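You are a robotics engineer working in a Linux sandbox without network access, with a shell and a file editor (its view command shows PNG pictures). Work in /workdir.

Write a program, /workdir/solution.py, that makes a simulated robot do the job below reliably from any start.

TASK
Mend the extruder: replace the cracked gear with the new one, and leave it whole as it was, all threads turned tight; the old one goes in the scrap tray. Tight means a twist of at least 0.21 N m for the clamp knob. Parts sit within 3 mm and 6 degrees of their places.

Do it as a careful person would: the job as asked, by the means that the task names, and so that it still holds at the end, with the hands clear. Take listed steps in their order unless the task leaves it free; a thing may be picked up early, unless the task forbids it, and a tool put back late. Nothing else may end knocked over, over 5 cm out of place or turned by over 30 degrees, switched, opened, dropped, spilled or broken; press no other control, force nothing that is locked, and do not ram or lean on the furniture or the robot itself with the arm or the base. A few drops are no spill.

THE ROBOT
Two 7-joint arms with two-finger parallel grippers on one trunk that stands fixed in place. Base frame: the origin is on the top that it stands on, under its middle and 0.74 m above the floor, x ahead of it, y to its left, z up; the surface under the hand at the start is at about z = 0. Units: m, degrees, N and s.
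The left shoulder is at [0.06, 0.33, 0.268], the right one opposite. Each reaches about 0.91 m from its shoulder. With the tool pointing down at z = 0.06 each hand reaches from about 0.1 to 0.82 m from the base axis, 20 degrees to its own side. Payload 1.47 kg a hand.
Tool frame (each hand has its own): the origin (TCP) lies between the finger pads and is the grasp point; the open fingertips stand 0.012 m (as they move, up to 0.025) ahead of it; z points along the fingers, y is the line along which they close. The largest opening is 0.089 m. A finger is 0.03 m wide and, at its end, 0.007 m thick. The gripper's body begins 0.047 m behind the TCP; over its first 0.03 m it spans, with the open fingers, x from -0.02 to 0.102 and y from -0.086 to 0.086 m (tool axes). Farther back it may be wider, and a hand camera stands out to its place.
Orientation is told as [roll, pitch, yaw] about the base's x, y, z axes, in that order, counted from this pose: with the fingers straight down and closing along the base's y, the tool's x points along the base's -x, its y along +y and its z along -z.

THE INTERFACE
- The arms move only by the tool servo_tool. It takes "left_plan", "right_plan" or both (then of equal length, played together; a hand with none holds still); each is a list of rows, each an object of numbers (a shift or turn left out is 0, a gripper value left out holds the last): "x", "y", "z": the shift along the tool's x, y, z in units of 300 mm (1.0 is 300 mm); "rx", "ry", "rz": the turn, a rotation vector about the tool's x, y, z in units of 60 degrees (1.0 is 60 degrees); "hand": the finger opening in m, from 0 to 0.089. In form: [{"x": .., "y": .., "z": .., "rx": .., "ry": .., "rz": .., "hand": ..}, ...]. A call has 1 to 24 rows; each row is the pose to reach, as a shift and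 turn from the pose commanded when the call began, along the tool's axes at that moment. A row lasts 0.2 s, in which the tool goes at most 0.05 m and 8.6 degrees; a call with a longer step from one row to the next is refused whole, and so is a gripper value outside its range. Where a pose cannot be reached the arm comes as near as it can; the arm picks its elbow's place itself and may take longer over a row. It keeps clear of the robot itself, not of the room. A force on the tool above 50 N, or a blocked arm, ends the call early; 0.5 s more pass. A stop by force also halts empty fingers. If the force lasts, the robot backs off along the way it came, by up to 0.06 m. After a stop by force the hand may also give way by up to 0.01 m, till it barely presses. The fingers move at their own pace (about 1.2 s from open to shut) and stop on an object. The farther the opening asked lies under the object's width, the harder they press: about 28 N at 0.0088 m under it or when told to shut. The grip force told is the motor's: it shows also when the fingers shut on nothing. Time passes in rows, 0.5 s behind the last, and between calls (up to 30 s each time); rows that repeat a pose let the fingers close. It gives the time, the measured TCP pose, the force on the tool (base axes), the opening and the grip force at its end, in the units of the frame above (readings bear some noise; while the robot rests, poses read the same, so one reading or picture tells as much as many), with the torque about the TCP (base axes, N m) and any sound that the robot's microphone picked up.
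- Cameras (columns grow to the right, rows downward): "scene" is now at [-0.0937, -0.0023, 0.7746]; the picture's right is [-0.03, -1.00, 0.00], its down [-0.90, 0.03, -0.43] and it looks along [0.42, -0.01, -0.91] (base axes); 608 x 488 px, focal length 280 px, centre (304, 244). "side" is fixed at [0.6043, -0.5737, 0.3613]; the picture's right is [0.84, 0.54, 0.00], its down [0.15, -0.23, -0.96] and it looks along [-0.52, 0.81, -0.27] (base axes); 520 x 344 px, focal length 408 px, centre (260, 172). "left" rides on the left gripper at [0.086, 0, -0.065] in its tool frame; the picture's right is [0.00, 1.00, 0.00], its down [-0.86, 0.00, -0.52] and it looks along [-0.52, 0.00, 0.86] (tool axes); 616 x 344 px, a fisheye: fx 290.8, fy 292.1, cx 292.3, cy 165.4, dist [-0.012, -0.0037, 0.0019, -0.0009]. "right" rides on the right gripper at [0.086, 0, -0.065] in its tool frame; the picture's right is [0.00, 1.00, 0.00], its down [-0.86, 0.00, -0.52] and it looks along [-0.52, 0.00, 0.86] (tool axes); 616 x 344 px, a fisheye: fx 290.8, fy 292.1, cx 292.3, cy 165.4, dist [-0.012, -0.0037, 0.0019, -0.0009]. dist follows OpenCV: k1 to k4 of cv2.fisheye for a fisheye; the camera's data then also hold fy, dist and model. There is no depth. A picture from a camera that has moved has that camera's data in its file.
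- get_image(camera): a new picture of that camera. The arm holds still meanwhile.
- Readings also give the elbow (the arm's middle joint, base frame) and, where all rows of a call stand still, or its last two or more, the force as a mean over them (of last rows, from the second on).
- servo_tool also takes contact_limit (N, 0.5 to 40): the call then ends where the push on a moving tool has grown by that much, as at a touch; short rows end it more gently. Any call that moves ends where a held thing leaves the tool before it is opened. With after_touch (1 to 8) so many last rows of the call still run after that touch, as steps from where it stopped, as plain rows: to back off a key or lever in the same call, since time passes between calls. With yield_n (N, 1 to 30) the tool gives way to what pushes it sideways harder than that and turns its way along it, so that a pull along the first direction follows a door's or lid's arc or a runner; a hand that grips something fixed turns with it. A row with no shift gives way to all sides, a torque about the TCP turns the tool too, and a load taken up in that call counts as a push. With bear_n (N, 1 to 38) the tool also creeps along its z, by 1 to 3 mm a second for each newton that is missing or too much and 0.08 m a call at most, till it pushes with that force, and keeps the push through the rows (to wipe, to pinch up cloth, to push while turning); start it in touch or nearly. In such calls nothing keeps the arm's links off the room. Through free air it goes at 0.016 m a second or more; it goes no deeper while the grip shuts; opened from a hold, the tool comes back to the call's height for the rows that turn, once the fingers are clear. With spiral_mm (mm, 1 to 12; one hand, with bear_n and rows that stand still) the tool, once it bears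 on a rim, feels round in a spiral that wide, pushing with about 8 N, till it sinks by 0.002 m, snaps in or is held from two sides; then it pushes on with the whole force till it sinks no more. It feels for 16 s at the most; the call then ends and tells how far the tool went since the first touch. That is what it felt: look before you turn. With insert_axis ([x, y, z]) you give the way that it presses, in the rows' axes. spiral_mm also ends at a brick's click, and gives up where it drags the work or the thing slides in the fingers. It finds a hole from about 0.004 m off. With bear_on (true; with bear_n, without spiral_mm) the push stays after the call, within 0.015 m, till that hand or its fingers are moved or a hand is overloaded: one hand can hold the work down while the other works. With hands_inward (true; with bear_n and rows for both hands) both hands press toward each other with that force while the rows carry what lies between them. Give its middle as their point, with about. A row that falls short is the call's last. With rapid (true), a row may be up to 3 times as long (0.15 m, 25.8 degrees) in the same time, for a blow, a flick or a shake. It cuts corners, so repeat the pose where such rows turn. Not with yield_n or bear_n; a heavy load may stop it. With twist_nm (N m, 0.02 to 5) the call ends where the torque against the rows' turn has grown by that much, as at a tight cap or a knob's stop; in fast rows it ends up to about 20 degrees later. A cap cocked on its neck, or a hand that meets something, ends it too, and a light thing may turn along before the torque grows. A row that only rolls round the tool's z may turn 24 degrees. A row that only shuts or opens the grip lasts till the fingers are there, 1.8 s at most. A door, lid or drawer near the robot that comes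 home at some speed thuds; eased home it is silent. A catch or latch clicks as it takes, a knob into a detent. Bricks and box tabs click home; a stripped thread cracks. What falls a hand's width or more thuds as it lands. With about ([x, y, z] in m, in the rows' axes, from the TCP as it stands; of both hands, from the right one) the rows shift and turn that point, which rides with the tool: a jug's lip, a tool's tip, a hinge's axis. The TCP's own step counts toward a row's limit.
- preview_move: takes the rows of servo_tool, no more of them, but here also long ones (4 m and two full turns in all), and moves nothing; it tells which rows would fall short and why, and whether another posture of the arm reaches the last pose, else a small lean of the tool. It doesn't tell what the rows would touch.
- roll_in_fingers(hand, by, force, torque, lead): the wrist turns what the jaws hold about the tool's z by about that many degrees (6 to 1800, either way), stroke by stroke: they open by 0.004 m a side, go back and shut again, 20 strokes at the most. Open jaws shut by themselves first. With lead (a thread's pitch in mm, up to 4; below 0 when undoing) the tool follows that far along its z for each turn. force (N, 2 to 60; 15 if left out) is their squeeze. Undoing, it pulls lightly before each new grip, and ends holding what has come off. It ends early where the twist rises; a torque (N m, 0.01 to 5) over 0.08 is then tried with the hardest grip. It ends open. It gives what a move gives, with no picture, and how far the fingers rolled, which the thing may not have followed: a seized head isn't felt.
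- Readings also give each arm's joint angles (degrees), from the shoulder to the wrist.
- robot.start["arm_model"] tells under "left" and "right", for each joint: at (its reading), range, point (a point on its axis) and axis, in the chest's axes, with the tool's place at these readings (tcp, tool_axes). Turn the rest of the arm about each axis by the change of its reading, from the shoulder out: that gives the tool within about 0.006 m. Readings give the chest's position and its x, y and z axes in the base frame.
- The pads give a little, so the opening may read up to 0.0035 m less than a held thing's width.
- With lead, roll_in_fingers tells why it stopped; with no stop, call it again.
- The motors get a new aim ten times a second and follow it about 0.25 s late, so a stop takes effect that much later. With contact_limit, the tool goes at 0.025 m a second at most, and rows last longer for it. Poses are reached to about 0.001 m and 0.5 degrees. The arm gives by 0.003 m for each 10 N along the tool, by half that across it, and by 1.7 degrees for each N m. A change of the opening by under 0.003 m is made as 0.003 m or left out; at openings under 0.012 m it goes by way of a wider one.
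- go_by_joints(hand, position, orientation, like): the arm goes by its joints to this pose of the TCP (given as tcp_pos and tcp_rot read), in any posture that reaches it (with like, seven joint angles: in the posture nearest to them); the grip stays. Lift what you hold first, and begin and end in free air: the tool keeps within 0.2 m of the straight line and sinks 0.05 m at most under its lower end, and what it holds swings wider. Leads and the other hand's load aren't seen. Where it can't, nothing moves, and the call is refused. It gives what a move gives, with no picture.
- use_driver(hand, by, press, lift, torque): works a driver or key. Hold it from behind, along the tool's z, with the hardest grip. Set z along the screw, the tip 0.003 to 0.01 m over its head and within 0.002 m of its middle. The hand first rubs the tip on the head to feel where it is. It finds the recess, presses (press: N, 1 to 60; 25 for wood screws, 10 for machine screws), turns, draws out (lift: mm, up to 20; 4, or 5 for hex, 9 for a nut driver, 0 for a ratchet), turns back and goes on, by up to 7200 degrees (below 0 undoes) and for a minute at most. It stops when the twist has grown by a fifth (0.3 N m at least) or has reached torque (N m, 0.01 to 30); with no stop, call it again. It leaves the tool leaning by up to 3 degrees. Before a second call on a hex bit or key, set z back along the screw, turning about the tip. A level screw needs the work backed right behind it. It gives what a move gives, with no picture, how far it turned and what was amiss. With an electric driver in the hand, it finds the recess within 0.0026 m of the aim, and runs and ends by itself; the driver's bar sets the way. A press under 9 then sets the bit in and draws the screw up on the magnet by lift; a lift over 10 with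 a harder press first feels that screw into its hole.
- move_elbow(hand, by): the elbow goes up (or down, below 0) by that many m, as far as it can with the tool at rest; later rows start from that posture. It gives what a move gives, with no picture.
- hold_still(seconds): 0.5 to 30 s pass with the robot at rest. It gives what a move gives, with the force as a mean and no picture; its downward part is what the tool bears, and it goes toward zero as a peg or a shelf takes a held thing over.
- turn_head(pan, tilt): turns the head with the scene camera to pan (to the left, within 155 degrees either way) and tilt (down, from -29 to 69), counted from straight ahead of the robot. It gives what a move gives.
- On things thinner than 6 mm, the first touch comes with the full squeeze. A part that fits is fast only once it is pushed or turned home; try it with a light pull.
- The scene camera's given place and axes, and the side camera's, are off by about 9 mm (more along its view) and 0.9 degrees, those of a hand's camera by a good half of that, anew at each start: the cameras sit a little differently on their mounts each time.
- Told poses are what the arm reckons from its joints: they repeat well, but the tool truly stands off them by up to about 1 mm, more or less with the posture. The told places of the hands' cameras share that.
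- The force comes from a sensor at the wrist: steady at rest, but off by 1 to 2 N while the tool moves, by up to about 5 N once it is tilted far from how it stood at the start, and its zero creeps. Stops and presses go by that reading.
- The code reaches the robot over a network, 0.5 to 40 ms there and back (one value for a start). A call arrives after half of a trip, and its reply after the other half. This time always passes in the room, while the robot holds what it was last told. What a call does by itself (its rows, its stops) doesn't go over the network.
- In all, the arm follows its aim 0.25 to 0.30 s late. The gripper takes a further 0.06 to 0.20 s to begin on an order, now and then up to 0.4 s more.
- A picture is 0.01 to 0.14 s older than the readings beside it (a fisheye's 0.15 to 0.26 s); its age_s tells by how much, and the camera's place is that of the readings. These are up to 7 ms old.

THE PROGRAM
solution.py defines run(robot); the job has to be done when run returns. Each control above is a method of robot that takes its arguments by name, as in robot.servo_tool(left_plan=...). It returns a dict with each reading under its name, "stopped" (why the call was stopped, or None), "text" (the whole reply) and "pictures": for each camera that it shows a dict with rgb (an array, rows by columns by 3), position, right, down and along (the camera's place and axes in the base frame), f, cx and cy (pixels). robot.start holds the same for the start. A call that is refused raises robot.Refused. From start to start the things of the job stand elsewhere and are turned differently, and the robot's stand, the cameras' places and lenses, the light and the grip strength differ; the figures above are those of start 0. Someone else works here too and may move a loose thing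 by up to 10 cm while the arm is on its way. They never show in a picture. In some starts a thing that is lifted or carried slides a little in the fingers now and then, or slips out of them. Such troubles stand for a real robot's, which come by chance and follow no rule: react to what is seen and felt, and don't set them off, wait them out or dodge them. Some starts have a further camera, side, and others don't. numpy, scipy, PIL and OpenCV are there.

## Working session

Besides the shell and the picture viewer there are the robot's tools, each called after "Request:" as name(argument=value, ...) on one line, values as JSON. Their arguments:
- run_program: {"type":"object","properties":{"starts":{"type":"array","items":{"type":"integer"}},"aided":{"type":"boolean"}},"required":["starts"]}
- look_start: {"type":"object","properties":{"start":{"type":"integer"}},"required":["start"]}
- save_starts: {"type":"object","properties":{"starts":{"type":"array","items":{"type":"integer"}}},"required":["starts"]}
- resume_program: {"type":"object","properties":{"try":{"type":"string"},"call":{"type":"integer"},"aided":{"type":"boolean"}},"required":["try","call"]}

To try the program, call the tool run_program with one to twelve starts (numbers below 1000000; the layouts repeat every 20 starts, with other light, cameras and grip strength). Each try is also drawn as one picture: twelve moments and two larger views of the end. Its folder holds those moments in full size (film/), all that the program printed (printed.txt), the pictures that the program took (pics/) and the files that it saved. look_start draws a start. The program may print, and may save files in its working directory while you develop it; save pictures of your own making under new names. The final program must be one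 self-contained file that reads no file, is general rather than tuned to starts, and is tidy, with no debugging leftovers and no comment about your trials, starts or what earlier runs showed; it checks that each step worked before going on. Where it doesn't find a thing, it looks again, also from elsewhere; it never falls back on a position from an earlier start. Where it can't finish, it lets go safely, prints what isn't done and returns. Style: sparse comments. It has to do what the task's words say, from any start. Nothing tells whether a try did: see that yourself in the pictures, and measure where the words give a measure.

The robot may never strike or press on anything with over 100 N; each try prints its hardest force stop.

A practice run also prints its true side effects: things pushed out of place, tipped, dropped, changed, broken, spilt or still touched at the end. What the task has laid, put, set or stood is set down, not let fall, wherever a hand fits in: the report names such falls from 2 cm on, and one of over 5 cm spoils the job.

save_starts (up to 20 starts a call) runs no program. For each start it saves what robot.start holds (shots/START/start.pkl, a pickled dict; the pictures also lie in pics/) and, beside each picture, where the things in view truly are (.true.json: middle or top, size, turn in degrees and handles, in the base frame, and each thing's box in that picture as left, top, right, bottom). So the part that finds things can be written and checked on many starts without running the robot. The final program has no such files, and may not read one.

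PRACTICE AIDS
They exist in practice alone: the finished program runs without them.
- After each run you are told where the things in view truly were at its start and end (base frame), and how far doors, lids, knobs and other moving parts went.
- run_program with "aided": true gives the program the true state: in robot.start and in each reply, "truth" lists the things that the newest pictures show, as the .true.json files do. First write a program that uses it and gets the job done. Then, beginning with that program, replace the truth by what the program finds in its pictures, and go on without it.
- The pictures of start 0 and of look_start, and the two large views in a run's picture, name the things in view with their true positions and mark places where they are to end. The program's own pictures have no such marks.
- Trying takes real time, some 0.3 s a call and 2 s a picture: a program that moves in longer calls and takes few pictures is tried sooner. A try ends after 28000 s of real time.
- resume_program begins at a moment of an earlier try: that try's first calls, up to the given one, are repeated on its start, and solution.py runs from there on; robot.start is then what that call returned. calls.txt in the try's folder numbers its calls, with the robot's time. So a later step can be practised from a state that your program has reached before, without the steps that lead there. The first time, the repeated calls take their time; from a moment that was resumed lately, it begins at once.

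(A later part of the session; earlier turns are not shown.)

Request:
run_program(starts=[1,2,3,4,5,6,7,8,9,11,12,16], aided=true)

```text
start 1: the program crashed; ended at 32 s after 30 calls; force stops 0; side effects: none; picture: runs/015_start1/film.png
truly, at the start (base frame, m): new gear middle [0.277, -0.291, 0.012], turned -83.0 degrees; gear guard middle [0.27, -0.111, 0.088], turned -90.0 degrees; clamp knob middle [0.27, -0.132, 0.099], turned -90.0 degrees; cracked gear middle [0.27, -0.132, 0.072], turned -82.0 degrees; scrap top [0.28, 0.08, 0.004], turned -90.0 degrees; wireless module middle [0.325, -0.46, 0.007], turned -84.0 degrees; scrap tray middle [0.28, 0.08, 0.014], turned -90.0 degrees; stepper driver middle [0.32, -0.525, 0.012], turned -78.0 degrees; stepper driver middle [0.26, -0.465, 0.012], turned 90.0 degrees; stepper driver middle [0.26, -0.525, 0.012], turned -98.0 degrees; stepper driver middle [0.2, -0.465, 0.012], turned 0.0 degrees; leaflet middle [0.549, -0.71, 0.133], turned -90.0 degrees; stepper driver middle [0.2, -0.525, 0.012], turned -90.0 degrees
truly, at the end (base frame, m): new gear middle [0.277, -0.291, 0.012], turned -83.0 degrees; gear guard middle [0.27, -0.111, 0.088], turned -90.0 degrees; clamp knob middle [0.27, -0.132, 0.099], turned -90.0 degrees; cracked gear middle [0.27, -0.132, 0.072], turned -82.0 degrees; scrap top [0.28, 0.08, 0.004], turned -90.0 degrees; scrap tray middle [0.28, 0.08, 0.014], turned -90.0 degrees; stepper driver middle [0.26, -0.465, 0.012], turned 90.0 degrees; stepper driver middle [0.2, -0.465, 0.012], turned 0.0 degrees; wireless module middle [0.325, -0.46, 0.007], turned -84.0 degrees; stepper driver middle [0.26, -0.525, 0.012], turned -98.0 degrees; stepper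 driver middle [0.2, -0.525, 0.012], turned -90.0 degrees; stepper driver middle [0.32, -0.525, 0.012], turned -78.0 degrees
Traceback (most recent call last):
  File "solution.py", line 132, in run
    a.move(k + [0.05 * np.cos(np.radians(yaw)), 0.05 * np.sin(np.radians(yaw)), 0.055], yaw, t); snap("knob")
    ~~~~~~^^^^^^^^^^^^^^^^^^^^^^^^^^^^^^^^^^^^^^^^^^^^^^^^^^^^^^^^^^^^^^^^^^^^^^^^^^^^^^^^^^^^^
  File "solution.py", line 69, in move
    if not self.play(poses[i:i + 22], hand, **kw): return False
           ~~~~~~~~~^^^^^^^^^^^^^^^^^^^^^^^^^^^^^
  File "solution.py", line 56, in play
    if short: raise RuntimeError(("SHORT", self.side, self.p, self.yaw, self.pos))
              ^^^^^^^^^^^^^^^^^^^^^^^^^^^^^^^^^^^^^^^^^^^^^^^^^^^^^^^^^^^^^^^^^^^^
RuntimeError: ('SHORT', 'left', array([ 0.22448168, -0.15269015,  0.154     ]), np.float64(204.44395478041653), array([ 0.2331, -0.1487,  0.157 ]))

start 2: the program crashed; ended at 46 s after 44 calls; force stops 0; side effects: ex gear is still touched; picture: runs/015_start2/film.png
truly, at the start (base frame, m): new gear middle [0.176, -0.201, 0.012], turned -35.0 degrees; gear guard middle [0.22, -0.011, 0.088], turned -90.0 degrees; clamp knob middle [0.22, -0.032, 0.099], turned -90.0 degrees; cracked gear middle [0.22, -0.032, 0.072], turned -82.0 degrees; scrap top [0.23, 0.18, 0.004], turned -90.0 degrees; scrap tray middle [0.23, 0.18, 0.014], turned -90.0 degrees; wireless module middle [0.275, -0.36, 0.007], turned -84.0 degrees; stepper driver middle [0.21, -0.365, 0.012], turned 90.0 degrees; stepper driver middle [0.27, -0.425, 0.012], turned -78.0 degrees
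truly, at the end (base frame, m): new gear middle [0.176, -0.201, 0.012], turned -35.0 degrees; gear guard middle [0.22, -0.011, 0.088], turned -90.0 degrees; clamp knob middle [0.22, -0.032, 0.099], turned -90.0 degrees; cracked gear middle [0.22, -0.032, 0.072], turned -82.0 degrees; scrap top [0.23, 0.18, 0.004], turned -90.0 degrees; stepper driver middle [0.15, -0.365, 0.012], turned 0.0 degrees; stepper driver middle [0.21, -0.365, 0.012], turned 90.0 degrees; wireless module middle [0.275, -0.36, 0.007], turned -84.0 degrees; stepper driver middle [0.15, -0.425, 0.012], turned -90.0 degrees; stepper driver middle [0.21, -0.425, 0.012], turned -98.0 degrees; stepper driver middle [0.27, -0.425, 0.012], turned -78.0 degrees; scrap tray middle [0.23, 0.18, 0.014], turned -90.0 degrees
gear [ 0.176 -0.201  0.012] [ 0.176 -0.201  0.012]
grip t 45.8 pos [0.1755, -0.2007, 0.0371] rot [0.0, -0.1, 75.4] F [0.4, 0.2, -0.3] T [-0.03, 0.06, 0.01] open 0.0229 27.9 
Traceback (most recent call last):
  File "solution.py", line 146, in run
    rel("held")
    ~~~^^^^^^^^
  File "solution.py", line 144, in rel
    print(tag, a.r["clock"], a.get("opening"), a.get("finger_force"), None if o is None else (np.round(a.rot.T @ (np.array(o["centre"]) - a.pos) * 1000), round(wrap(o["yaw"] - a.yaw)), o["tilt"], o["centre"]))
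               ~~~^^^^^^^^^
KeyError: 'clock'

start 3: the program crashed; ended at 48 s after 44 calls; force stops 0; side effects: ex gear is still touched; picture: runs/015_start3/film.png
truly, at the start (base frame, m): new gear middle [0.133, -0.007, 0.012], turned -173.0 degrees; gear guard middle [0.27, -0.061, 0.088], turned -90.0 degrees; clamp knob middle [0.27, -0.082, 0.099], turned -90.0 degrees; cracked gear middle [0.27, -0.082, 0.072], turned -82.0 degrees; scrap top [0.28, 0.13, 0.004], turned -90.0 degrees; wireless module middle [0.325, -0.41, 0.007], turned -84.0 degrees; stepper driver middle [0.32, -0.475, 0.012], turned -78.0 degrees; scrap tray middle [0.28, 0.13, 0.014], turned -90.0 degrees; stepper driver middle [0.26, -0.415, 0.012], turned 90.0 degrees; stepper driver middle [0.26, -0.475, 0.012], turned -98.0 degrees; leaflet middle [0.549, -0.66, 0.133], turned -90.0 degrees; stepper driver middle [0.2, -0.415, 0.012], turned 0.0 degrees; stepper driver middle [0.2, -0.475, 0.012], turned -90.0 degrees
truly, at the end (base frame, m): new gear middle [0.133, -0.007, 0.012], turned -173.0 degrees; gear guard middle [0.27, -0.061, 0.088], turned -90.0 degrees; clamp knob middle [0.27, -0.082, 0.099], turned -90.0 degrees; cracked gear middle [0.27, -0.082, 0.072], turned -82.0 degrees; scrap top [0.28, 0.13, 0.004], turned -90.0 degrees; scrap tray middle [0.28, 0.13, 0.014], turned -90.0 degrees; stepper driver middle [0.2, -0.415, 0.012], turned 0.0 degrees; stepper driver middle [0.26, -0.415, 0.012], turned 90.0 degrees; wireless module middle [0.325, -0.41, 0.007], turned -84.0 degrees
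gear [ 0.133 -0.007  0.012] [ 0.133 -0.007  0.012]
grip t 47.8 pos [0.1328, -0.0071, 0.0366] rot [0.1, 0.0, -161.3] F [-0.1, -0.1, 0.1] T [0.01, -0.02, 0.01] open 0.0228 28.2 
Traceback (most recent call last):
  File "solution.py", line 146, in run
    rel("held")
    ~~~^^^^^^^^
  File "solution.py", line 144, in rel
    print(tag, a.r["clock"], a.get("opening"), a.get("finger_force"), None if o is None else (np.round(a.rot.T @ (np.array(o["centre"]) - a.pos) * 1000), round(wrap(o["yaw"] - a.yaw)), o["tilt"], o["centre"]))
               ~~~^^^^^^^^^
KeyError: 'clock'

start 4: the program crashed; ended at 47 s after 44 calls; force stops 0; side effects: ex gear is still touched; picture: runs/015_start4/film.png
truly, at the start (base frame, m): new gear middle [0.389, -0.047, 0.012], turned 151.0 degrees; gear guard middle [0.32, 0.089, 0.088], turned -90.0 degrees; clamp knob middle [0.32, 0.068, 0.099], turned -90.0 degrees; cracked gear middle [0.32, 0.068, 0.072], turned -82.0 degrees; scrap top [0.33, 0.28, 0.004], turned -90.0 degrees; scrap tray middle [0.33, 0.28, 0.014], turned -90.0 degrees; wireless module middle [0.375, -0.26, 0.007], turned -84.0 degrees; stepper driver middle [0.31, -0.265, 0.012], turned 90.0 degrees; stepper driver middle [0.37, -0.325, 0.012], turned -78.0 degrees; stepper driver middle [0.31, -0.325, 0.012], turned -98.0 degrees; stepper driver middle [0.25, -0.265, 0.012], turned 0.0 degrees; stepper driver middle [0.25, -0.325, 0.012], turned -90.0 degrees
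truly, at the end (base frame, m): new gear middle [0.417, 0.013, 0.011], turned 148.0 degrees; gear guard middle [0.32, 0.089, 0.088], turned -90.0 degrees; clamp knob middle [0.32, 0.068, 0.099], turned -90.0 degrees; cracked gear middle [0.32, 0.068, 0.072], turned -82.0 degrees; scrap top [0.33, 0.28, 0.004], turned -90.0 degrees; wireless module middle [0.375, -0.26, 0.007], turned -84.0 degrees; stepper driver middle [0.31, -0.265, 0.012], turned 90.0 degrees; scrap tray middle [0.33, 0.28, 0.014], turned -90.0 degrees; stepper driver middle [0.25, -0.265, 0.012], turned 0.0 degrees; stepper driver middle [0.37, -0.325, 0.012], turned -78.0 degrees; stepper driver middle [0.31, -0.325, 0.012], turned -98.0 degrees; stepper driver middle [0.25, -0.325, 0.012], turned -90.0 degrees
gear [ 0.389 -0.047  0.012] [ 0.389 -0.047  0.012]
grip t 47.3 pos [0.4101, -0.0018, 0.0473] rot [0.1, 0.1, 121.0] F [-4.7, -1.1, 18.3] T [0.18, 0.14, 0.05] open 0.0 15.1 
Traceback (most recent call last):
  File "solution.py", line 146, in run
    rel("held")
    ~~~^^^^^^^^
  File "solution.py", line 144, in rel
    print(tag, a.r["clock"], a.get("opening"), a.get("finger_force"), None if o is None else (np.round(a.rot.T @ (np.array(o["centre"]) - a.pos) * 1000), round(wrap(o["yaw"] - a.yaw)), o["tilt"], o["centre"]))
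               ~~~^^^^^^^^^
KeyError: 'clock'

start 5: the program crashed; ended at 44 s after 44 calls; force stops 0; side effects: ex gear is still touched; picture: runs/015_start5/film.png
truly, at the start (base frame, m): new gear middle [0.263, -0.199, 0.012], turned -127.0 degrees; gear guard middle [0.27, 0.039, 0.088], turned -90.0 degrees; clamp knob middle [0.27, 0.018, 0.099], turned -90.0 degrees; cracked gear middle [0.27, 0.018, 0.072], turned -82.0 degrees; scrap top [0.28, 0.23, 0.004], turned -90.0 degrees; scrap tray middle [0.28, 0.23, 0.014], turned -90.0 degrees; wireless module middle [0.325, -0.31, 0.007], turned -84.0 degrees; stepper driver middle [0.26, -0.315, 0.012], turned 90.0 degrees; stepper driver middle [0.32, -0.375, 0.012], turned -78.0 degrees; stepper driver middle [0.2, -0.315, 0.012], turned 0.0 degrees; stepper driver middle [0.26, -0.375, 0.012], turned -98.0 degrees
truly, at the end (base frame, m): new gear middle [0.262, -0.199, 0.012], turned -128.0 degrees; gear guard middle [0.27, 0.039, 0.088], turned -90.0 degrees; clamp knob middle [0.27, 0.018, 0.099], turned -90.0 degrees; cracked gear middle [0.27, 0.018, 0.072], turned -82.0 degrees; scrap top [0.28, 0.23, 0.004], turned -90.0 degrees; stepper driver middle [0.26, -0.315, 0.012], turned 90.0 degrees; wireless module middle [0.325, -0.31, 0.007], turned -84.0 degrees; stepper driver middle [0.2, -0.315, 0.012], turned 0.0 degrees; stepper driver middle [0.26, -0.375, 0.012], turned -98.0 degrees; stepper driver middle [0.32, -0.375, 0.012], turned -78.0 degrees; stepper driver middle [0.2, -0.375, 0.012], turned -90.0 degrees; scrap tray middle [0.28, 0.23, 0.014], turned -90.0 degrees
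gear [ 0.263 -0.199  0.012] [ 0.263 -0.199  0.012]
grip t 44.4 pos [0.2625, -0.1989, 0.0365] rot [-0.2, -0.1, 88.2] F [0.0, -0.1, 0.1] T [0.01, 0.0, 0.0] open 0.0228 28.1 
Traceback (most recent call last):
  File "solution.py", line 146, in run
    rel("held")
    ~~~^^^^^^^^
  File "solution.py", line 144, in rel
    print(tag, a.r["clock"], a.get("opening"), a.get("finger_force"), None if o is None else (np.round(a.rot.T @ (np.array(o["centre"]) - a.pos) * 1000), round(wrap(o["yaw"] - a.yaw)), o["tilt"], o["centre"]))
               ~~~^^^^^^^^^
KeyError: 'clock'

start 6: the program crashed; ended at 45 s after 44 calls; force stops 0; side effects: ex gear is still touched; picture: runs/015_start6/film.png
truly, at the start (base frame, m): new gear middle [0.252, -0.201, 0.012], turned -70.0 degrees; gear guard middle [0.22, -0.061, 0.088], turned -90.0 degrees; clamp knob middle [0.22, -0.082, 0.099], turned -90.0 degrees; cracked gear middle [0.22, -0.082, 0.072], turned -82.0 degrees; scrap top [0.23, 0.13, 0.004], turned -90.0 degrees; wireless module middle [0.275, -0.41, 0.007], turned -84.0 degrees; stepper driver middle [0.27, -0.475, 0.012], turned -78.0 degrees; scrap tray middle [0.23, 0.13, 0.014], turned -90.0 degrees; stepper driver middle [0.21, -0.415, 0.012], turned 90.0 degrees; stepper driver middle [0.21, -0.475, 0.012], turned -98.0 degrees; leaflet middle [0.499, -0.66, 0.133], turned -90.0 degrees; stepper driver middle [0.15, -0.415, 0.012], turned 0.0 degrees; stepper driver middle [0.15, -0.475, 0.012], turned -90.0 degrees
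truly, at the end (base frame, m): new gear middle [0.252, -0.201, 0.012], turned -69.0 degrees; gear guard middle [0.22, -0.061, 0.088], turned -90.0 degrees; clamp knob middle [0.22, -0.082, 0.099], turned -90.0 degrees; cracked gear middle [0.22, -0.082, 0.072], turned -82.0 degrees; scrap top [0.23, 0.13, 0.004], turned -90.0 degrees; wireless module middle [0.275, -0.41, 0.007], turned -84.0 degrees; stepper driver middle [0.21, -0.415, 0.012], turned 90.0 degrees; stepper driver middle [0.15, -0.415, 0.012], turned 0.0 degrees; stepper driver middle [0.27, -0.475, 0.012], turned -78.0 degrees; stepper driver middle [0.21, -0.475, 0.012], turned -98.0 degrees; stepper driver middle [0.15, -0.475, 0.012], turned -90.0 degrees; scrap tray middle [0.23, 0.13, 0.014], turned -90.0 degrees
gear [ 0.252 -0.201  0.012] [ 0.252 -0.201  0.012]
grip t 44.5 pos [0.2524, -0.2008, 0.0367] rot [0.0, -0.1, 105.1] F [-0.1, 0.1, -0.1] T [-0.01, -0.02, 0.0] open 0.0229 27.7 
Traceback (most recent call last):
  File "solution.py", line 146, in run
    rel("held")
    ~~~^^^^^^^^
  File "solution.py", line 144, in rel
    print(tag, a.r["clock"], a.get("opening"), a.get("finger_force"), None if o is None else (np.round(a.rot.T @ (np.array(o["centre"]) - a.pos) * 1000), round(wrap(o["yaw"] - a.yaw)), o["tilt"], o["centre"]))
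               ~~~^^^^^^^^^
KeyError: 'clock'

start 7: the program crashed; ended at 49 s after 44 calls; force stops 0; side effects: ex gear is still touched; picture: runs/015_start7/film.png
truly, at the start (base frame, m): new gear middle [0.439, 0.0, 0.012], turned -104.0 degrees; gear guard middle [0.32, -0.111, 0.088], turned -90.0 degrees; clamp knob middle [0.32, -0.132, 0.099], turned -90.0 degrees; cracked gear middle [0.32, -0.132, 0.072], turned -82.0 degrees; scrap top [0.33, 0.08, 0.004], turned -90.0 degrees; scrap tray middle [0.33, 0.08, 0.014], turned -90.0 degrees; wireless module middle [0.375, -0.46, 0.007], turned -84.0 degrees; stepper driver middle [0.31, -0.465, 0.012], turned 90.0 degrees; stepper driver middle [0.25, -0.465, 0.012], turned 0.0 degrees; stepper driver middle [0.37, -0.525, 0.012], turned -78.0 degrees; stepper driver middle [0.31, -0.525, 0.012], turned -98.0 degrees; stepper driver middle [0.25, -0.525, 0.012], turned -90.0 degrees
truly, at the end (base frame, m): new gear middle [0.439, 0.0, 0.012], turned -104.0 degrees; gear guard middle [0.32, -0.111, 0.088], turned -90.0 degrees; clamp knob middle [0.32, -0.132, 0.099], turned -90.0 degrees; cracked gear middle [0.32, -0.132, 0.072], turned -82.0 degrees; scrap top [0.33, 0.08, 0.004], turned -90.0 degrees; scrap tray middle [0.33, 0.08, 0.014], turned -90.0 degrees
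gear [0.439 0.    0.012] [0.439 0.    0.012]
grip t 48.5 pos [0.4389, 0.0002, 0.0368] rot [-0.1, 0.0, -132.0] F [-0.3, 0.0, 0.3] T [0.0, -0.05, 0.01] open 0.0227 28.0 
Traceback (most recent call last):
  File "solution.py", line 146, in run
    rel("held")
    ~~~^^^^^^^^
  File "solution.py", line 144, in rel
    print(tag, a.r["clock"], a.get("opening"), a.get("finger_force"), None if o is None else (np.round(a.rot.T @ (np.array(o["centre"]) - a.pos) * 1000), round(wrap(o["yaw"] - a.yaw)), o["tilt"], o["centre"]))
               ~~~^^^^^^^^^
KeyError: 'clock'

start 8: the program crashed; ended at 48 s after 44 calls; force stops 1, the hardest at 60 N; side effects: ex gear is still touched; picture: runs/015_start8/film.png
truly, at the start (base frame, m): new gear middle [0.424, -0.035, 0.012], turned -65.0 degrees; gear guard middle [0.32, 0.039, 0.088], turned -90.0 degrees; clamp knob middle [0.32, 0.018, 0.099], turned -90.0 degrees; cracked gear middle [0.32, 0.018, 0.072], turned -82.0 degrees; scrap top [0.33, 0.23, 0.004], turned -90.0 degrees; scrap tray middle [0.33, 0.23, 0.014], turned -90.0 degrees; wireless module middle [0.375, -0.31, 0.007], turned -84.0 degrees; stepper driver middle [0.31, -0.315, 0.012], turned 90.0 degrees; stepper driver middle [0.25, -0.315, 0.012], turned 0.0 degrees; stepper driver middle [0.37, -0.375, 0.012], turned -78.0 degrees; stepper driver middle [0.31, -0.375, 0.012], turned -98.0 degrees
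truly, at the end (base frame, m): new gear middle [0.419, 0.031, 0.011], turned -66.0 degrees; gear guard middle [0.32, 0.039, 0.088], turned -90.0 degrees; clamp knob middle [0.32, 0.018, 0.099], turned -90.0 degrees; cracked gear middle [0.32, 0.018, 0.072], turned -82.0 degrees; scrap top [0.33, 0.23, 0.004], turned -90.0 degrees; scrap tray middle [0.33, 0.23, 0.014], turned -90.0 degrees; wireless module middle [0.375, -0.31, 0.007], turned -84.0 degrees; stepper driver middle [0.31, -0.315, 0.012], turned 90.0 degrees; stepper driver middle [0.25, -0.315, 0.012], turned 0.0 degrees; stepper driver middle [0.37, -0.375, 0.012], turned -78.0 degrees; stepper driver middle [0.31, -0.375, 0.012], turned -98.0 degrees; stepper driver middle [0.25, -0.375, 0.012], turned -90.0 degrees
gear [ 0.424 -0.035  0.012] [ 0.424 -0.035  0.012]
grip t 48.3 pos [0.4217, 0.0188, 0.0473] rot [-0.4, -0.2, 153.1] F [-0.1, -0.3, 1.5] T [0.0, 0.02, -0.01] open 0.0 14.9 s are from after the stop); the commanded pose is now the measured one
Traceback (most recent call last):
  File "solution.py", line 146, in run
    rel("held")
    ~~~^^^^^^^^
  File "solution.py", line 144, in rel
    print(tag, a.r["clock"], a.get("opening"), a.get("finger_force"), None if o is None else (np.round(a.rot.T @ (np.array(o["centre"]) - a.pos) * 1000), round(wrap(o["yaw"] - a.yaw)), o["tilt"], o["centre"]))
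               ~~~^^^^^^^^^
KeyError: 'clock'

start 9: the program crashed; ended at 45 s after 44 calls; force stops 0; side effects: ex gear is still touched; picture: runs/015_start9/film.png
truly, at the start (base frame, m): new gear middle [0.179, -0.073, 0.012], turned 66.0 degrees; gear guard middle [0.32, -0.011, 0.088], turned -90.0 degrees; clamp knob middle [0.32, -0.032, 0.099], turned -90.0 degrees; cracked gear middle [0.32, -0.032, 0.072], turned -82.0 degrees; scrap top [0.33, 0.18, 0.004], turned -90.0 degrees; scrap tray middle [0.33, 0.18, 0.014], turned -90.0 degrees; wireless module middle [0.375, -0.36, 0.007], turned -84.0 degrees; stepper driver middle [0.31, -0.365, 0.012], turned 90.0 degrees; stepper driver middle [0.25, -0.365, 0.012], turned 0.0 degrees; stepper driver middle [0.37, -0.425, 0.012], turned -78.0 degrees; stepper driver middle [0.31, -0.425, 0.012], turned -98.0 degrees; stepper driver middle [0.25, -0.425, 0.012], turned -90.0 degrees
truly, at the end (base frame, m): new gear middle [0.179, -0.073, 0.012], turned 66.0 degrees; gear guard middle [0.32, -0.011, 0.088], turned -90.0 degrees; clamp knob middle [0.32, -0.032, 0.099], turned -90.0 degrees; cracked gear middle [0.32, -0.032, 0.072], turned -82.0 degrees; scrap top [0.33, 0.18, 0.004], turned -90.0 degrees; scrap tray middle [0.33, 0.18, 0.014], turned -90.0 degrees; stepper driver middle [0.25, -0.365, 0.012], turned 0.0 degrees; stepper driver middle [0.31, -0.365, 0.012], turned 90.0 degrees; wireless module middle [0.375, -0.36, 0.007], turned -84.0 degrees; stepper driver middle [0.25, -0.425, 0.012], turned -90.0 degrees; stepper driver middle [0.31, -0.425, 0.012], turned -98.0 degrees; stepper driver middle [0.37, -0.425, 0.012], turned -78.0 degrees
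gear [ 0.179 -0.073  0.012] [ 0.179 -0.073  0.012]
grip t 45.2 pos [0.1789, -0.0723, 0.0369] rot [-0.2, 0.0, 130.8] F [0.0, -0.2, 0.2] T [0.04, -0.01, 0.0] open 0.0227 27.7 
Traceback (most recent call last):
  File "solution.py", line 146, in run
    rel("held")
    ~~~^^^^^^^^
  File "solution.py", line 144, in rel
    print(tag, a.r["clock"], a.get("opening"), a.get("finger_force"), None if o is None else (np.round(a.rot.T @ (np.array(o["centre"]) - a.pos) * 1000), round(wrap(o["yaw"] - a.yaw)), o["tilt"], o["centre"]))
               ~~~^^^^^^^^^
KeyError: 'clock'

start 11: the program crashed; ended at 46 s after 44 calls; force stops 0; side effects: ex gear is still touched; picture: runs/015_start11/film.png
truly, at the start (base frame, m): new gear middle [0.318, -0.102, 0.012], turned 43.0 degrees; gear guard middle [0.32, 0.089, 0.088], turned -90.0 degrees; clamp knob middle [0.32, 0.068, 0.099], turned -90.0 degrees; cracked gear middle [0.32, 0.068, 0.072], turned -82.0 degrees; scrap top [0.33, 0.28, 0.004], turned -90.0 degrees; scrap tray middle [0.33, 0.28, 0.014], turned -90.0 degrees; wireless module middle [0.375, -0.26, 0.007], turned -84.0 degrees; stepper driver middle [0.31, -0.265, 0.012], turned 90.0 degrees
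truly, at the end (base frame, m): new gear middle [0.318, -0.102, 0.012], turned 43.0 degrees; gear guard middle [0.32, 0.089, 0.088], turned -90.0 degrees; clamp knob middle [0.32, 0.068, 0.099], turned -90.0 degrees; cracked gear middle [0.32, 0.068, 0.072], turned -82.0 degrees; scrap top [0.33, 0.28, 0.004], turned -90.0 degrees; stepper driver middle [0.31, -0.265, 0.012], turned 90.0 degrees; wireless module middle [0.375, -0.26, 0.007], turned -84.0 degrees; stepper driver middle [0.25, -0.265, 0.012], turned 0.0 degrees; stepper driver middle [0.31, -0.325, 0.012], turned -98.0 degrees; stepper driver middle [0.37, -0.325, 0.012], turned -78.0 degrees; stepper driver middle [0.25, -0.325, 0.012], turned -90.0 degrees; scrap tray middle [0.33, 0.28, 0.014], turned -90.0 degrees
gear [ 0.318 -0.102  0.012] [ 0.318 -0.102  0.012]
grip t 46.0 pos [0.3178, -0.1019, 0.0369] rot [0.0, 0.1, 89.5] F [-0.4, 0.1, 0.4] T [-0.01, -0.06, 0.01] open 0.0227 27.1 
Traceback (most recent call last):
  File "solution.py", line 146, in run
    rel("held")
    ~~~^^^^^^^^
  File "solution.py", line 144, in rel
    print(tag, a.r["clock"], a.get("opening"), a.get("finger_force"), None if o is None else (np.round(a.rot.T @ (np.array(o["centre"]) - a.pos) * 1000), round(wrap(o["yaw"] - a.yaw)), o["tilt"], o["centre"]))
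               ~~~^^^^^^^^^
KeyError: 'clock'

start 12: the program crashed; ended at 49 s after 44 calls; force stops 0; side effects: ex gear is still touched; pressed on pegboard with the arm or base; picture: runs/015_start12/film.png
truly, at the start (base frame, m): new gear middle [0.383, -0.005, 0.012], turned -58.0 degrees; gear guard middle [0.23, 0.061, 0.088], turned 90.0 degrees; clamp knob middle [0.23, 0.082, 0.099], turned 90.0 degrees; cracked gear middle [0.23, 0.082, 0.072], turned 98.0 degrees; scrap top [0.22, -0.13, 0.004], turned 90.0 degrees; stepper driver middle [0.3, 0.415, 0.012], turned 180.0 degrees; stepper driver middle [0.24, 0.415, 0.012], turned -90.0 degrees; scrap tray middle [0.22, -0.13, 0.014], turned 90.0 degrees; stepper driver middle [0.3, 0.475, 0.012], turned 90.0 degrees; wireless module middle [0.175, 0.41, 0.007], turned 96.0 degrees; stepper driver middle [0.24, 0.475, 0.012], turned 82.0 degrees; stepper driver middle [0.18, 0.475, 0.012], turned 102.0 degrees
truly, at the end (base frame, m): new gear middle [0.383, -0.005, 0.012], turned -58.0 degrees; gear guard middle [0.23, 0.061, 0.088], turned 90.0 degrees; clamp knob middle [0.23, 0.082, 0.099], turned 90.0 degrees; cracked gear middle [0.23, 0.082, 0.072], turned 98.0 degrees; scrap top [0.22, -0.13, 0.004], turned 90.0 degrees; scrap tray middle [0.22, -0.13, 0.014], turned 90.0 degrees; stepper driver middle [0.3, 0.415, 0.012], turned 180.0 degrees; stepper driver middle [0.24, 0.415, 0.012], turned -90.0 degrees
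gear [ 0.383 -0.005  0.012] [ 0.383 -0.005  0.012]
grip t 48.9 pos [0.3831, -0.0052, 0.0368] rot [0.0, -0.1, 150.3] F [0.1, 0.0, 0.0] T [-0.02, 0.02, 0.0] open 0.0227 27.6 
Traceback (most recent call last):
  File "solution.py", line 146, in run
    rel("held")
    ~~~^^^^^^^^
  File "solution.py", line 144, in rel
    print(tag, a.r["clock"], a.get("opening"), a.get("finger_force"), None if o is None else (np.round(a.rot.T @ (np.array(o["centre"]) - a.pos) * 1000), round(wrap(o["yaw"] - a.yaw)), o["tilt"], o["centre"]))
               ~~~^^^^^^^^^
KeyError: 'clock'

start 16: the program crashed; ended at 48 s after 44 calls; force stops 0; side effects: ex gear is still touched; picture: runs/015_start16/film.png
truly, at the start (base frame, m): new gear middle [0.121, 0.026, 0.012], turned -116.0 degrees; gear guard middle [0.32, -0.061, 0.088], turned -90.0 degrees; clamp knob middle [0.32, -0.082, 0.099], turned -90.0 degrees; cracked gear middle [0.32, -0.082, 0.072], turned -82.0 degrees; scrap top [0.33, 0.13, 0.004], turned -90.0 degrees; scrap tray middle [0.33, 0.13, 0.014], turned -90.0 degrees
truly, at the end (base frame, m): new gear middle [0.121, 0.026, 0.012], turned -116.0 degrees; gear guard middle [0.32, -0.061, 0.088], turned -90.0 degrees; clamp knob middle [0.32, -0.082, 0.099], turned -90.0 degrees; cracked gear middle [0.32, -0.082, 0.072], turned -82.0 degrees; scrap top [0.33, 0.13, 0.004], turned -90.0 degrees; scrap tray middle [0.33, 0.13, 0.014], turned -90.0 degrees
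gear [0.121 0.026 0.012] [0.121 0.026 0.012]
grip t 48.1 pos [0.1211, 0.0259, 0.037] rot [0.0, 0.0, -140.1] F [0.2, -0.2, 0.3] T [0.04, 0.02, 0.0] open 0.0227 27.9 
Traceback (most recent call last):
  File "solution.py", line 146, in run
    rel("held")
    ~~~^^^^^^^^
  File "solution.py", line 144, in rel
    print(tag, a.r["clock"], a.get("opening"), a.get("finger_force"), None if o is None else (np.round(a.rot.T @ (np.array(o["centre"]) - a.pos) * 1000), round(wrap(o["yaw"] - a.yaw)), o["tilt"], o["centre"]))
               ~~~^^^^^^^^^
KeyError: 'clock'
```

```bash
cd /workdir && ls && cat lib.py && cat dev.py && cat mont.py && cat t.py
```

```text
dev.py
lib.py
mont.py
pics
runs
shots
solution.py
start0
t.py
v
import numpy as np, cv2, pickle
from scipy.spatial.transform import Rotation as Rot
DOWN = np.diag([-1.0, 1.0, -1.0])
UP = np.array([0, 0, 1.0])
SHOULDER = {"left": np.array([0.06, 0.33]), "right": np.array([0.06, -0.33])}

def rot_of(rpy):
    return Rot.from_euler("xyz", rpy, degrees=True).as_matrix() @ DOWN

def down(yaw, tilt=0.0):
    return rot_of([0, tilt, yaw])

def wrap(a, period=360.0):
    return (a + period / 2) % period - period / 2

class Link:
    def __init__(self, robot):
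        self.robot, self.r = robot, robot.start
    def __call__(self, name, **kw):
        self.r = getattr(self.robot, name)(**kw)
        return self.r

class Arm:
    def __init__(self, link, side):
        self.link, self.side = link, side
        self.sign = 1 if side == "left" else -1
        self.sync()
    def get(self, k): return self.link.r[self.side + "_" + k]
    @property
    def r(self): return self.link.r
    @property
    def pos(self): return np.array(self.get("tcp_pos"))
    @property
    def rot(self): return rot_of(self.get("tcp_rot"))
    def sync(self):
        self.p, self.R = self.pos, self.rot
        _, self.tilt, yaw = self.get("tcp_rot")
        wound = self.mid_yaw(self.p) + self.sign * self.get("joint angles")[6]
        self.yaw = wound + wrap(yaw - wound)
    def mid_yaw(self, p):
        d = p[:2] - SHOULDER[self.side]
        return np.degrees(np.arctan2(d[1], d[0])) + 180 * self.sign
    def unwrap(self, yaw, p):
        m = self.mid_yaw(np.array(p)); return m + wrap(yaw - m)
    def row(self, p, R, hand=None):
        a = self.R.T @ (p - self.p) / 0.3; b = Rot.from_matrix(self.R.T @ R).as_rotvec(degrees=True) / 60
        row = dict(zip(("x", "y", "z", "rx", "ry", "rz"), map(float, (*a, *b))))
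        if hand is not None: row["hand"] = float(hand)
        return row
    def play(self, poses, hand=None, **kw):
        rows = [self.row(p, down(y, t), hand) for p, y, t in poses]
        r = self.link("servo_tool", **{self.side + "_plan": rows}, **kw)
        self.p, self.yaw, self.tilt = poses[-1]; self.R = down(self.yaw, self.tilt)
        short = any("out of reach" in k for k in r)
        if r["stopped"] or short or "bear_n" in kw or "yield_n" in kw:
            if short: raise RuntimeError(("SHORT", self.side, self.p, self.yaw, self.pos))
            self.sync()
            return not (r["stopped"] or short)
        if abs(self.get("force")[2]) < 2.5:
            self.p = self.p + 0.3 * (self.pos - self.p)
            self.R = self.R @ Rot.from_rotvec(0.3 * Rot.from_matrix(self.R.T @ self.rot).as_rotvec()).as_matrix()
        return True
    def move(self, p=None, yaw=None, tilt=0.0, hand=None, step=0.04, turn=7.5, **kw):
        p0, y0, t0 = self.p, self.yaw, self.tilt
        p = p0 if p is None else np.array(p, float); yaw = y0 if yaw is None else yaw
        n = int(max(1, np.ceil(max(np.linalg.norm(p - p0) / step, np.hypot(yaw - y0, tilt - t0) / turn))))
        poses = [(p0 + (p - p0) * f, y0 + (yaw - y0) * f, t0 + (tilt - t0) * f) for f in np.arange(1, n + 1) / n]
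        for i in range(0, n, 22):
            if not self.play(poses[i:i + 22], hand, **kw): return False
        return True
    def travel(self, p, yaw, tilt=0.0, hand=None, z=0.16):
        p = np.array(p, float)
        if self.p[2] < z - 0.005: self.move([*self.p[:2], z], tilt=self.tilt)
        if hand is not None: self.grip(hand)
        self.jump([*p[:2], max(z, p[2])], yaw); ok = True
        if ok and p[2] < z: ok = self.move(p, tilt=tilt)
        return ok
    def posture(self, p, yaw):
        d = p[:2] - SHOULDER[self.side]
        r, h = np.hypot(*d) - 0.076, p[2] - 0.021
        c = np.hypot(r, h); a, b = 0.2977, 0.3512
        j2 = np.degrees(np.arctan2(r, h) - np.arccos(np.clip((a * a + c * c - b * b) / (2 * a * c), -1, 1))) - 10.2
        j4 = 202.9 - np.degrees(np.arccos(np.clip((a * a + b * b - c * c) / (2 * a * b), -1, 1)))
        return [-self.sign * np.degrees(np.arctan2(d[1], d[0])), j2, 0, j4, 0, 180 - j4 - j2, self.sign * (yaw - self.mid_yaw(p))]
    def jump(self, p, yaw):
        p = np.array(p, float); yaw = self.unwrap(yaw, p)
        like = [float(v) for v in self.posture(p, yaw)]
        self.link("go_by_joints", hand=self.side, position=[float(v) for v in p], orientation=[0.0, 0.0, float(wrap(yaw))], like=like)
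        self.sync()
        if not self.r["stopped"]: self.p, self.yaw, self.tilt, self.R = p, yaw, 0.0, down(yaw)
    def park(self):
        self.move([*self.p[:2], max(self.p[2], 0.3)])
        p = np.array([0.42, 0.33 * self.sign, 0.56])
        self.jump(p, 90 * self.sign)
    def grip(self, w):
        return self.link("servo_tool", **{self.side + "_plan": [{"hand": float(w)}]})
    def look(self):
        return self.link("get_image", camera=self.side)["pictures"][self.side]
    def show(self, tag=""):
        print(tag, "t", self.r["clock"], "pos", self.get("tcp_pos"), "rot", self.get("tcp_rot"), "F", self.get("force"), "T", self.get("ft_torque"), "open", self.get("opening"), self.get("finger_force"), (self.r["stopped"] or "")[-70:] if "row's line" not in (self.r["stopped"] or "") else self.r["stopped"][:75])

def truth(link, *names, camera="side", say=True):
    t = link("get_image", camera=camera)["truth"]
    for o in t:
        if say and any(n in o["name"] for n in names): print("   TRUE", o["name"], o.get("centre"), o.get("yaw"), o.get("tilt"), o.get("foot_top_z"))
    return {o["name"]: o for o in t}

def brief(r):
    print("   ", [l for l in r["text"].splitlines() if not l.startswith(("left", "right", "chest", "head"))])
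import numpy as np, cv2, json
def load(path):
    c = json.load(open(path.replace('.png', '.json')))
    c = {k: (np.array(v) if isinstance(v, list) else v) for k, v in c.items()}
    c['rgb'] = cv2.imread(path)[:, :, ::-1].copy()
    return c
def project(c, P):
    d = np.asarray(P, float) - c['position']
    x, y, z = d @ c['right'], d @ c['down'], d @ c['along']
    if c.get('model') == 'fisheye':
        r = np.hypot(x, y) + 1e-12; t = np.arctan2(r, z); k = c['dist']
        s = t * (1 + k[0]*t**2 + k[1]*t**4 + k[2]*t**6 + k[3]*t**8) / r
        return np.stack([c['f']*x*s + c['cx'], c['fy']*y*s + c['cy']], -1)
    return np.stack([c['f']*x/z + c['cx'], c['f']*y/z + c['cy']], -1)
def topview(c, z, xr, yr, res):
    xs = np.arange(xr[1], xr[0], -res); ys = np.arange(yr[1], yr[0], -res)
    X, Y = np.meshgrid(xs, ys, indexing='ij')
    uv = project(c, np.stack([X, Y, np.full_like(X, z)], -1)).astype(np.float32)
    return cv2.remap(c['rgb'], uv[..., 0], uv[..., 1], cv2.INTER_CUBIC)
import cv2,glob,sys,numpy as np
# usage: mont.py glob scale ncols [x0 y0 x1 y1] [slice]
fs=sorted(glob.glob(sys.argv[1])); s=float(sys.argv[2]); nc=int(sys.argv[3])
rest=sys.argv[4:]
if rest and ':' in rest[-1]: fs=eval('fs['+rest.pop()+']')
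print([f.split('/')[-1] for f in fs])
ims=[]
for f in fs:
    im=cv2.imread(f)
    if rest: x0,y0,x1,y1=map(int,rest); im=im[y0:y1,x0:x1]
    im=cv2.resize(im,None,fx=s,fy=s,interpolation=cv2.INTER_CUBIC)
    cv2.putText(im,f.split('/')[-1][:-4],(3,14),0,0.5,(255,255,0),1); ims.append(im)
while len(ims)%nc: ims.append(ims[0]*0)
cv2.imwrite('v/a.png',np.vstack([np.hstack(ims[i:i+nc]) for i in range(0,len(ims),nc)]))

def run(robot):
    link = Link(robot)
    T = {o["name"]: o for o in robot.start["truth"]}
    k = np.array(T["clamp knob"]["centre"]); g = np.array(T["new gear"]["centre"])
    arms = {s: Arm(link, s) for s in SHOULDER}
    side = min(arms, key=lambda s: abs(np.linalg.norm(g[:2] - SHOULDER[s]) - 0.47))
    a = arms[side]; b = arms["left" if side == "right" else "right"]
    b.park(); a.park()
    log = []
    def snap(tag):
        a.look(); r = dict(a.r); r["tag"] = tag; r["side"] = side; log.append(r)
        return {o["name"]: o for o in r["truth"]}
    snap("park")
    link("get_image", camera="scene")
    mid = a.mid_yaw(k)
    a.travel([k[0], k[1], 0.16], mid - 135)
    for i, (dy, z, w) in enumerate(((-135, 0.16, 0.089), (-90, 0.135, 0.07), (-45, 0.19, 0.052), (0, 0.135, 0.04), (45, 0.16, 0.03), (90, 0.19, 0.02), (135, 0.135, 0.089))):
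        a.move([k[0], k[1], z], mid + dy, hand=w); a.grip(w); snap("knob")
    for dy, t in ((90, 30), (-90, 30)):
        yaw = mid + dy
        a.move([k[0], k[1], 0.17], yaw)
        a.move(k + [0.05 * np.cos(np.radians(yaw)), 0.05 * np.sin(np.radians(yaw)), 0.055], yaw, t); snap("knob")
    a.move([k[0], k[1], 0.18], yaw)
    away = (g - k)[:2] / np.linalg.norm((g - k)[:2]) + (g[:2] / np.linalg.norm(g[:2])) * (2 if np.linalg.norm(g[:2]) < 0.2 else 0)
    yaw = np.degrees(np.arctan2(away[1], away[0])) + 180
    m = a.mid_yaw(g); yaw = m + np.clip(wrap(yaw - m), -140, 140)
    a.travel([g[0], g[1], 0.17], yaw, hand=0.04)
    t = snap("over")
    g2 = np.array(t["new gear"]["centre"]); print("gear", g, g2)
    a.move([g2[0], g2[1], 0.07]); g2 = np.array(snap("near")["new gear"]["centre"])
    a.move([g2[0], g2[1], 0.037], step=0.01); a.grip(0.0); a.show("grip")
    def rel(tag):
        o = snap(tag).get("new gear")
        print(tag, a.r["clock"], a.get("opening"), a.get("finger_force"), None if o is None else (np.round(a.rot.T @ (np.array(o["centre"]) - a.pos) * 1000), round(wrap(o["yaw"] - a.yaw)), o["tilt"], o["centre"]))
        if a.r["stopped"]: print(a.r["stopped"])
    rel("held")
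    for i in range(3):
        a.move([g2[0], g2[1], 0.1]); brief(a.r) if a.r["stopped"] else 0; rel("held")
        a.move([g2[0], g2[1], 0.17]); brief(a.r) if a.r["stopped"] else 0
        a.jump([k[0] + 0.12, k[1], 0.17], 90 * a.sign); brief(a.r) if a.r["stopped"] else 0; rel("held")
        a.jump([g2[0], g2[1], 0.17], yaw); brief(a.r) if a.r["stopped"] else 0; rel("held")
        if a.get("opening") < 0.01: break
    t = truth(link, "gear", "tray", camera="scene")
    pickle.dump(log, open("log.pkl", "wb"))
```

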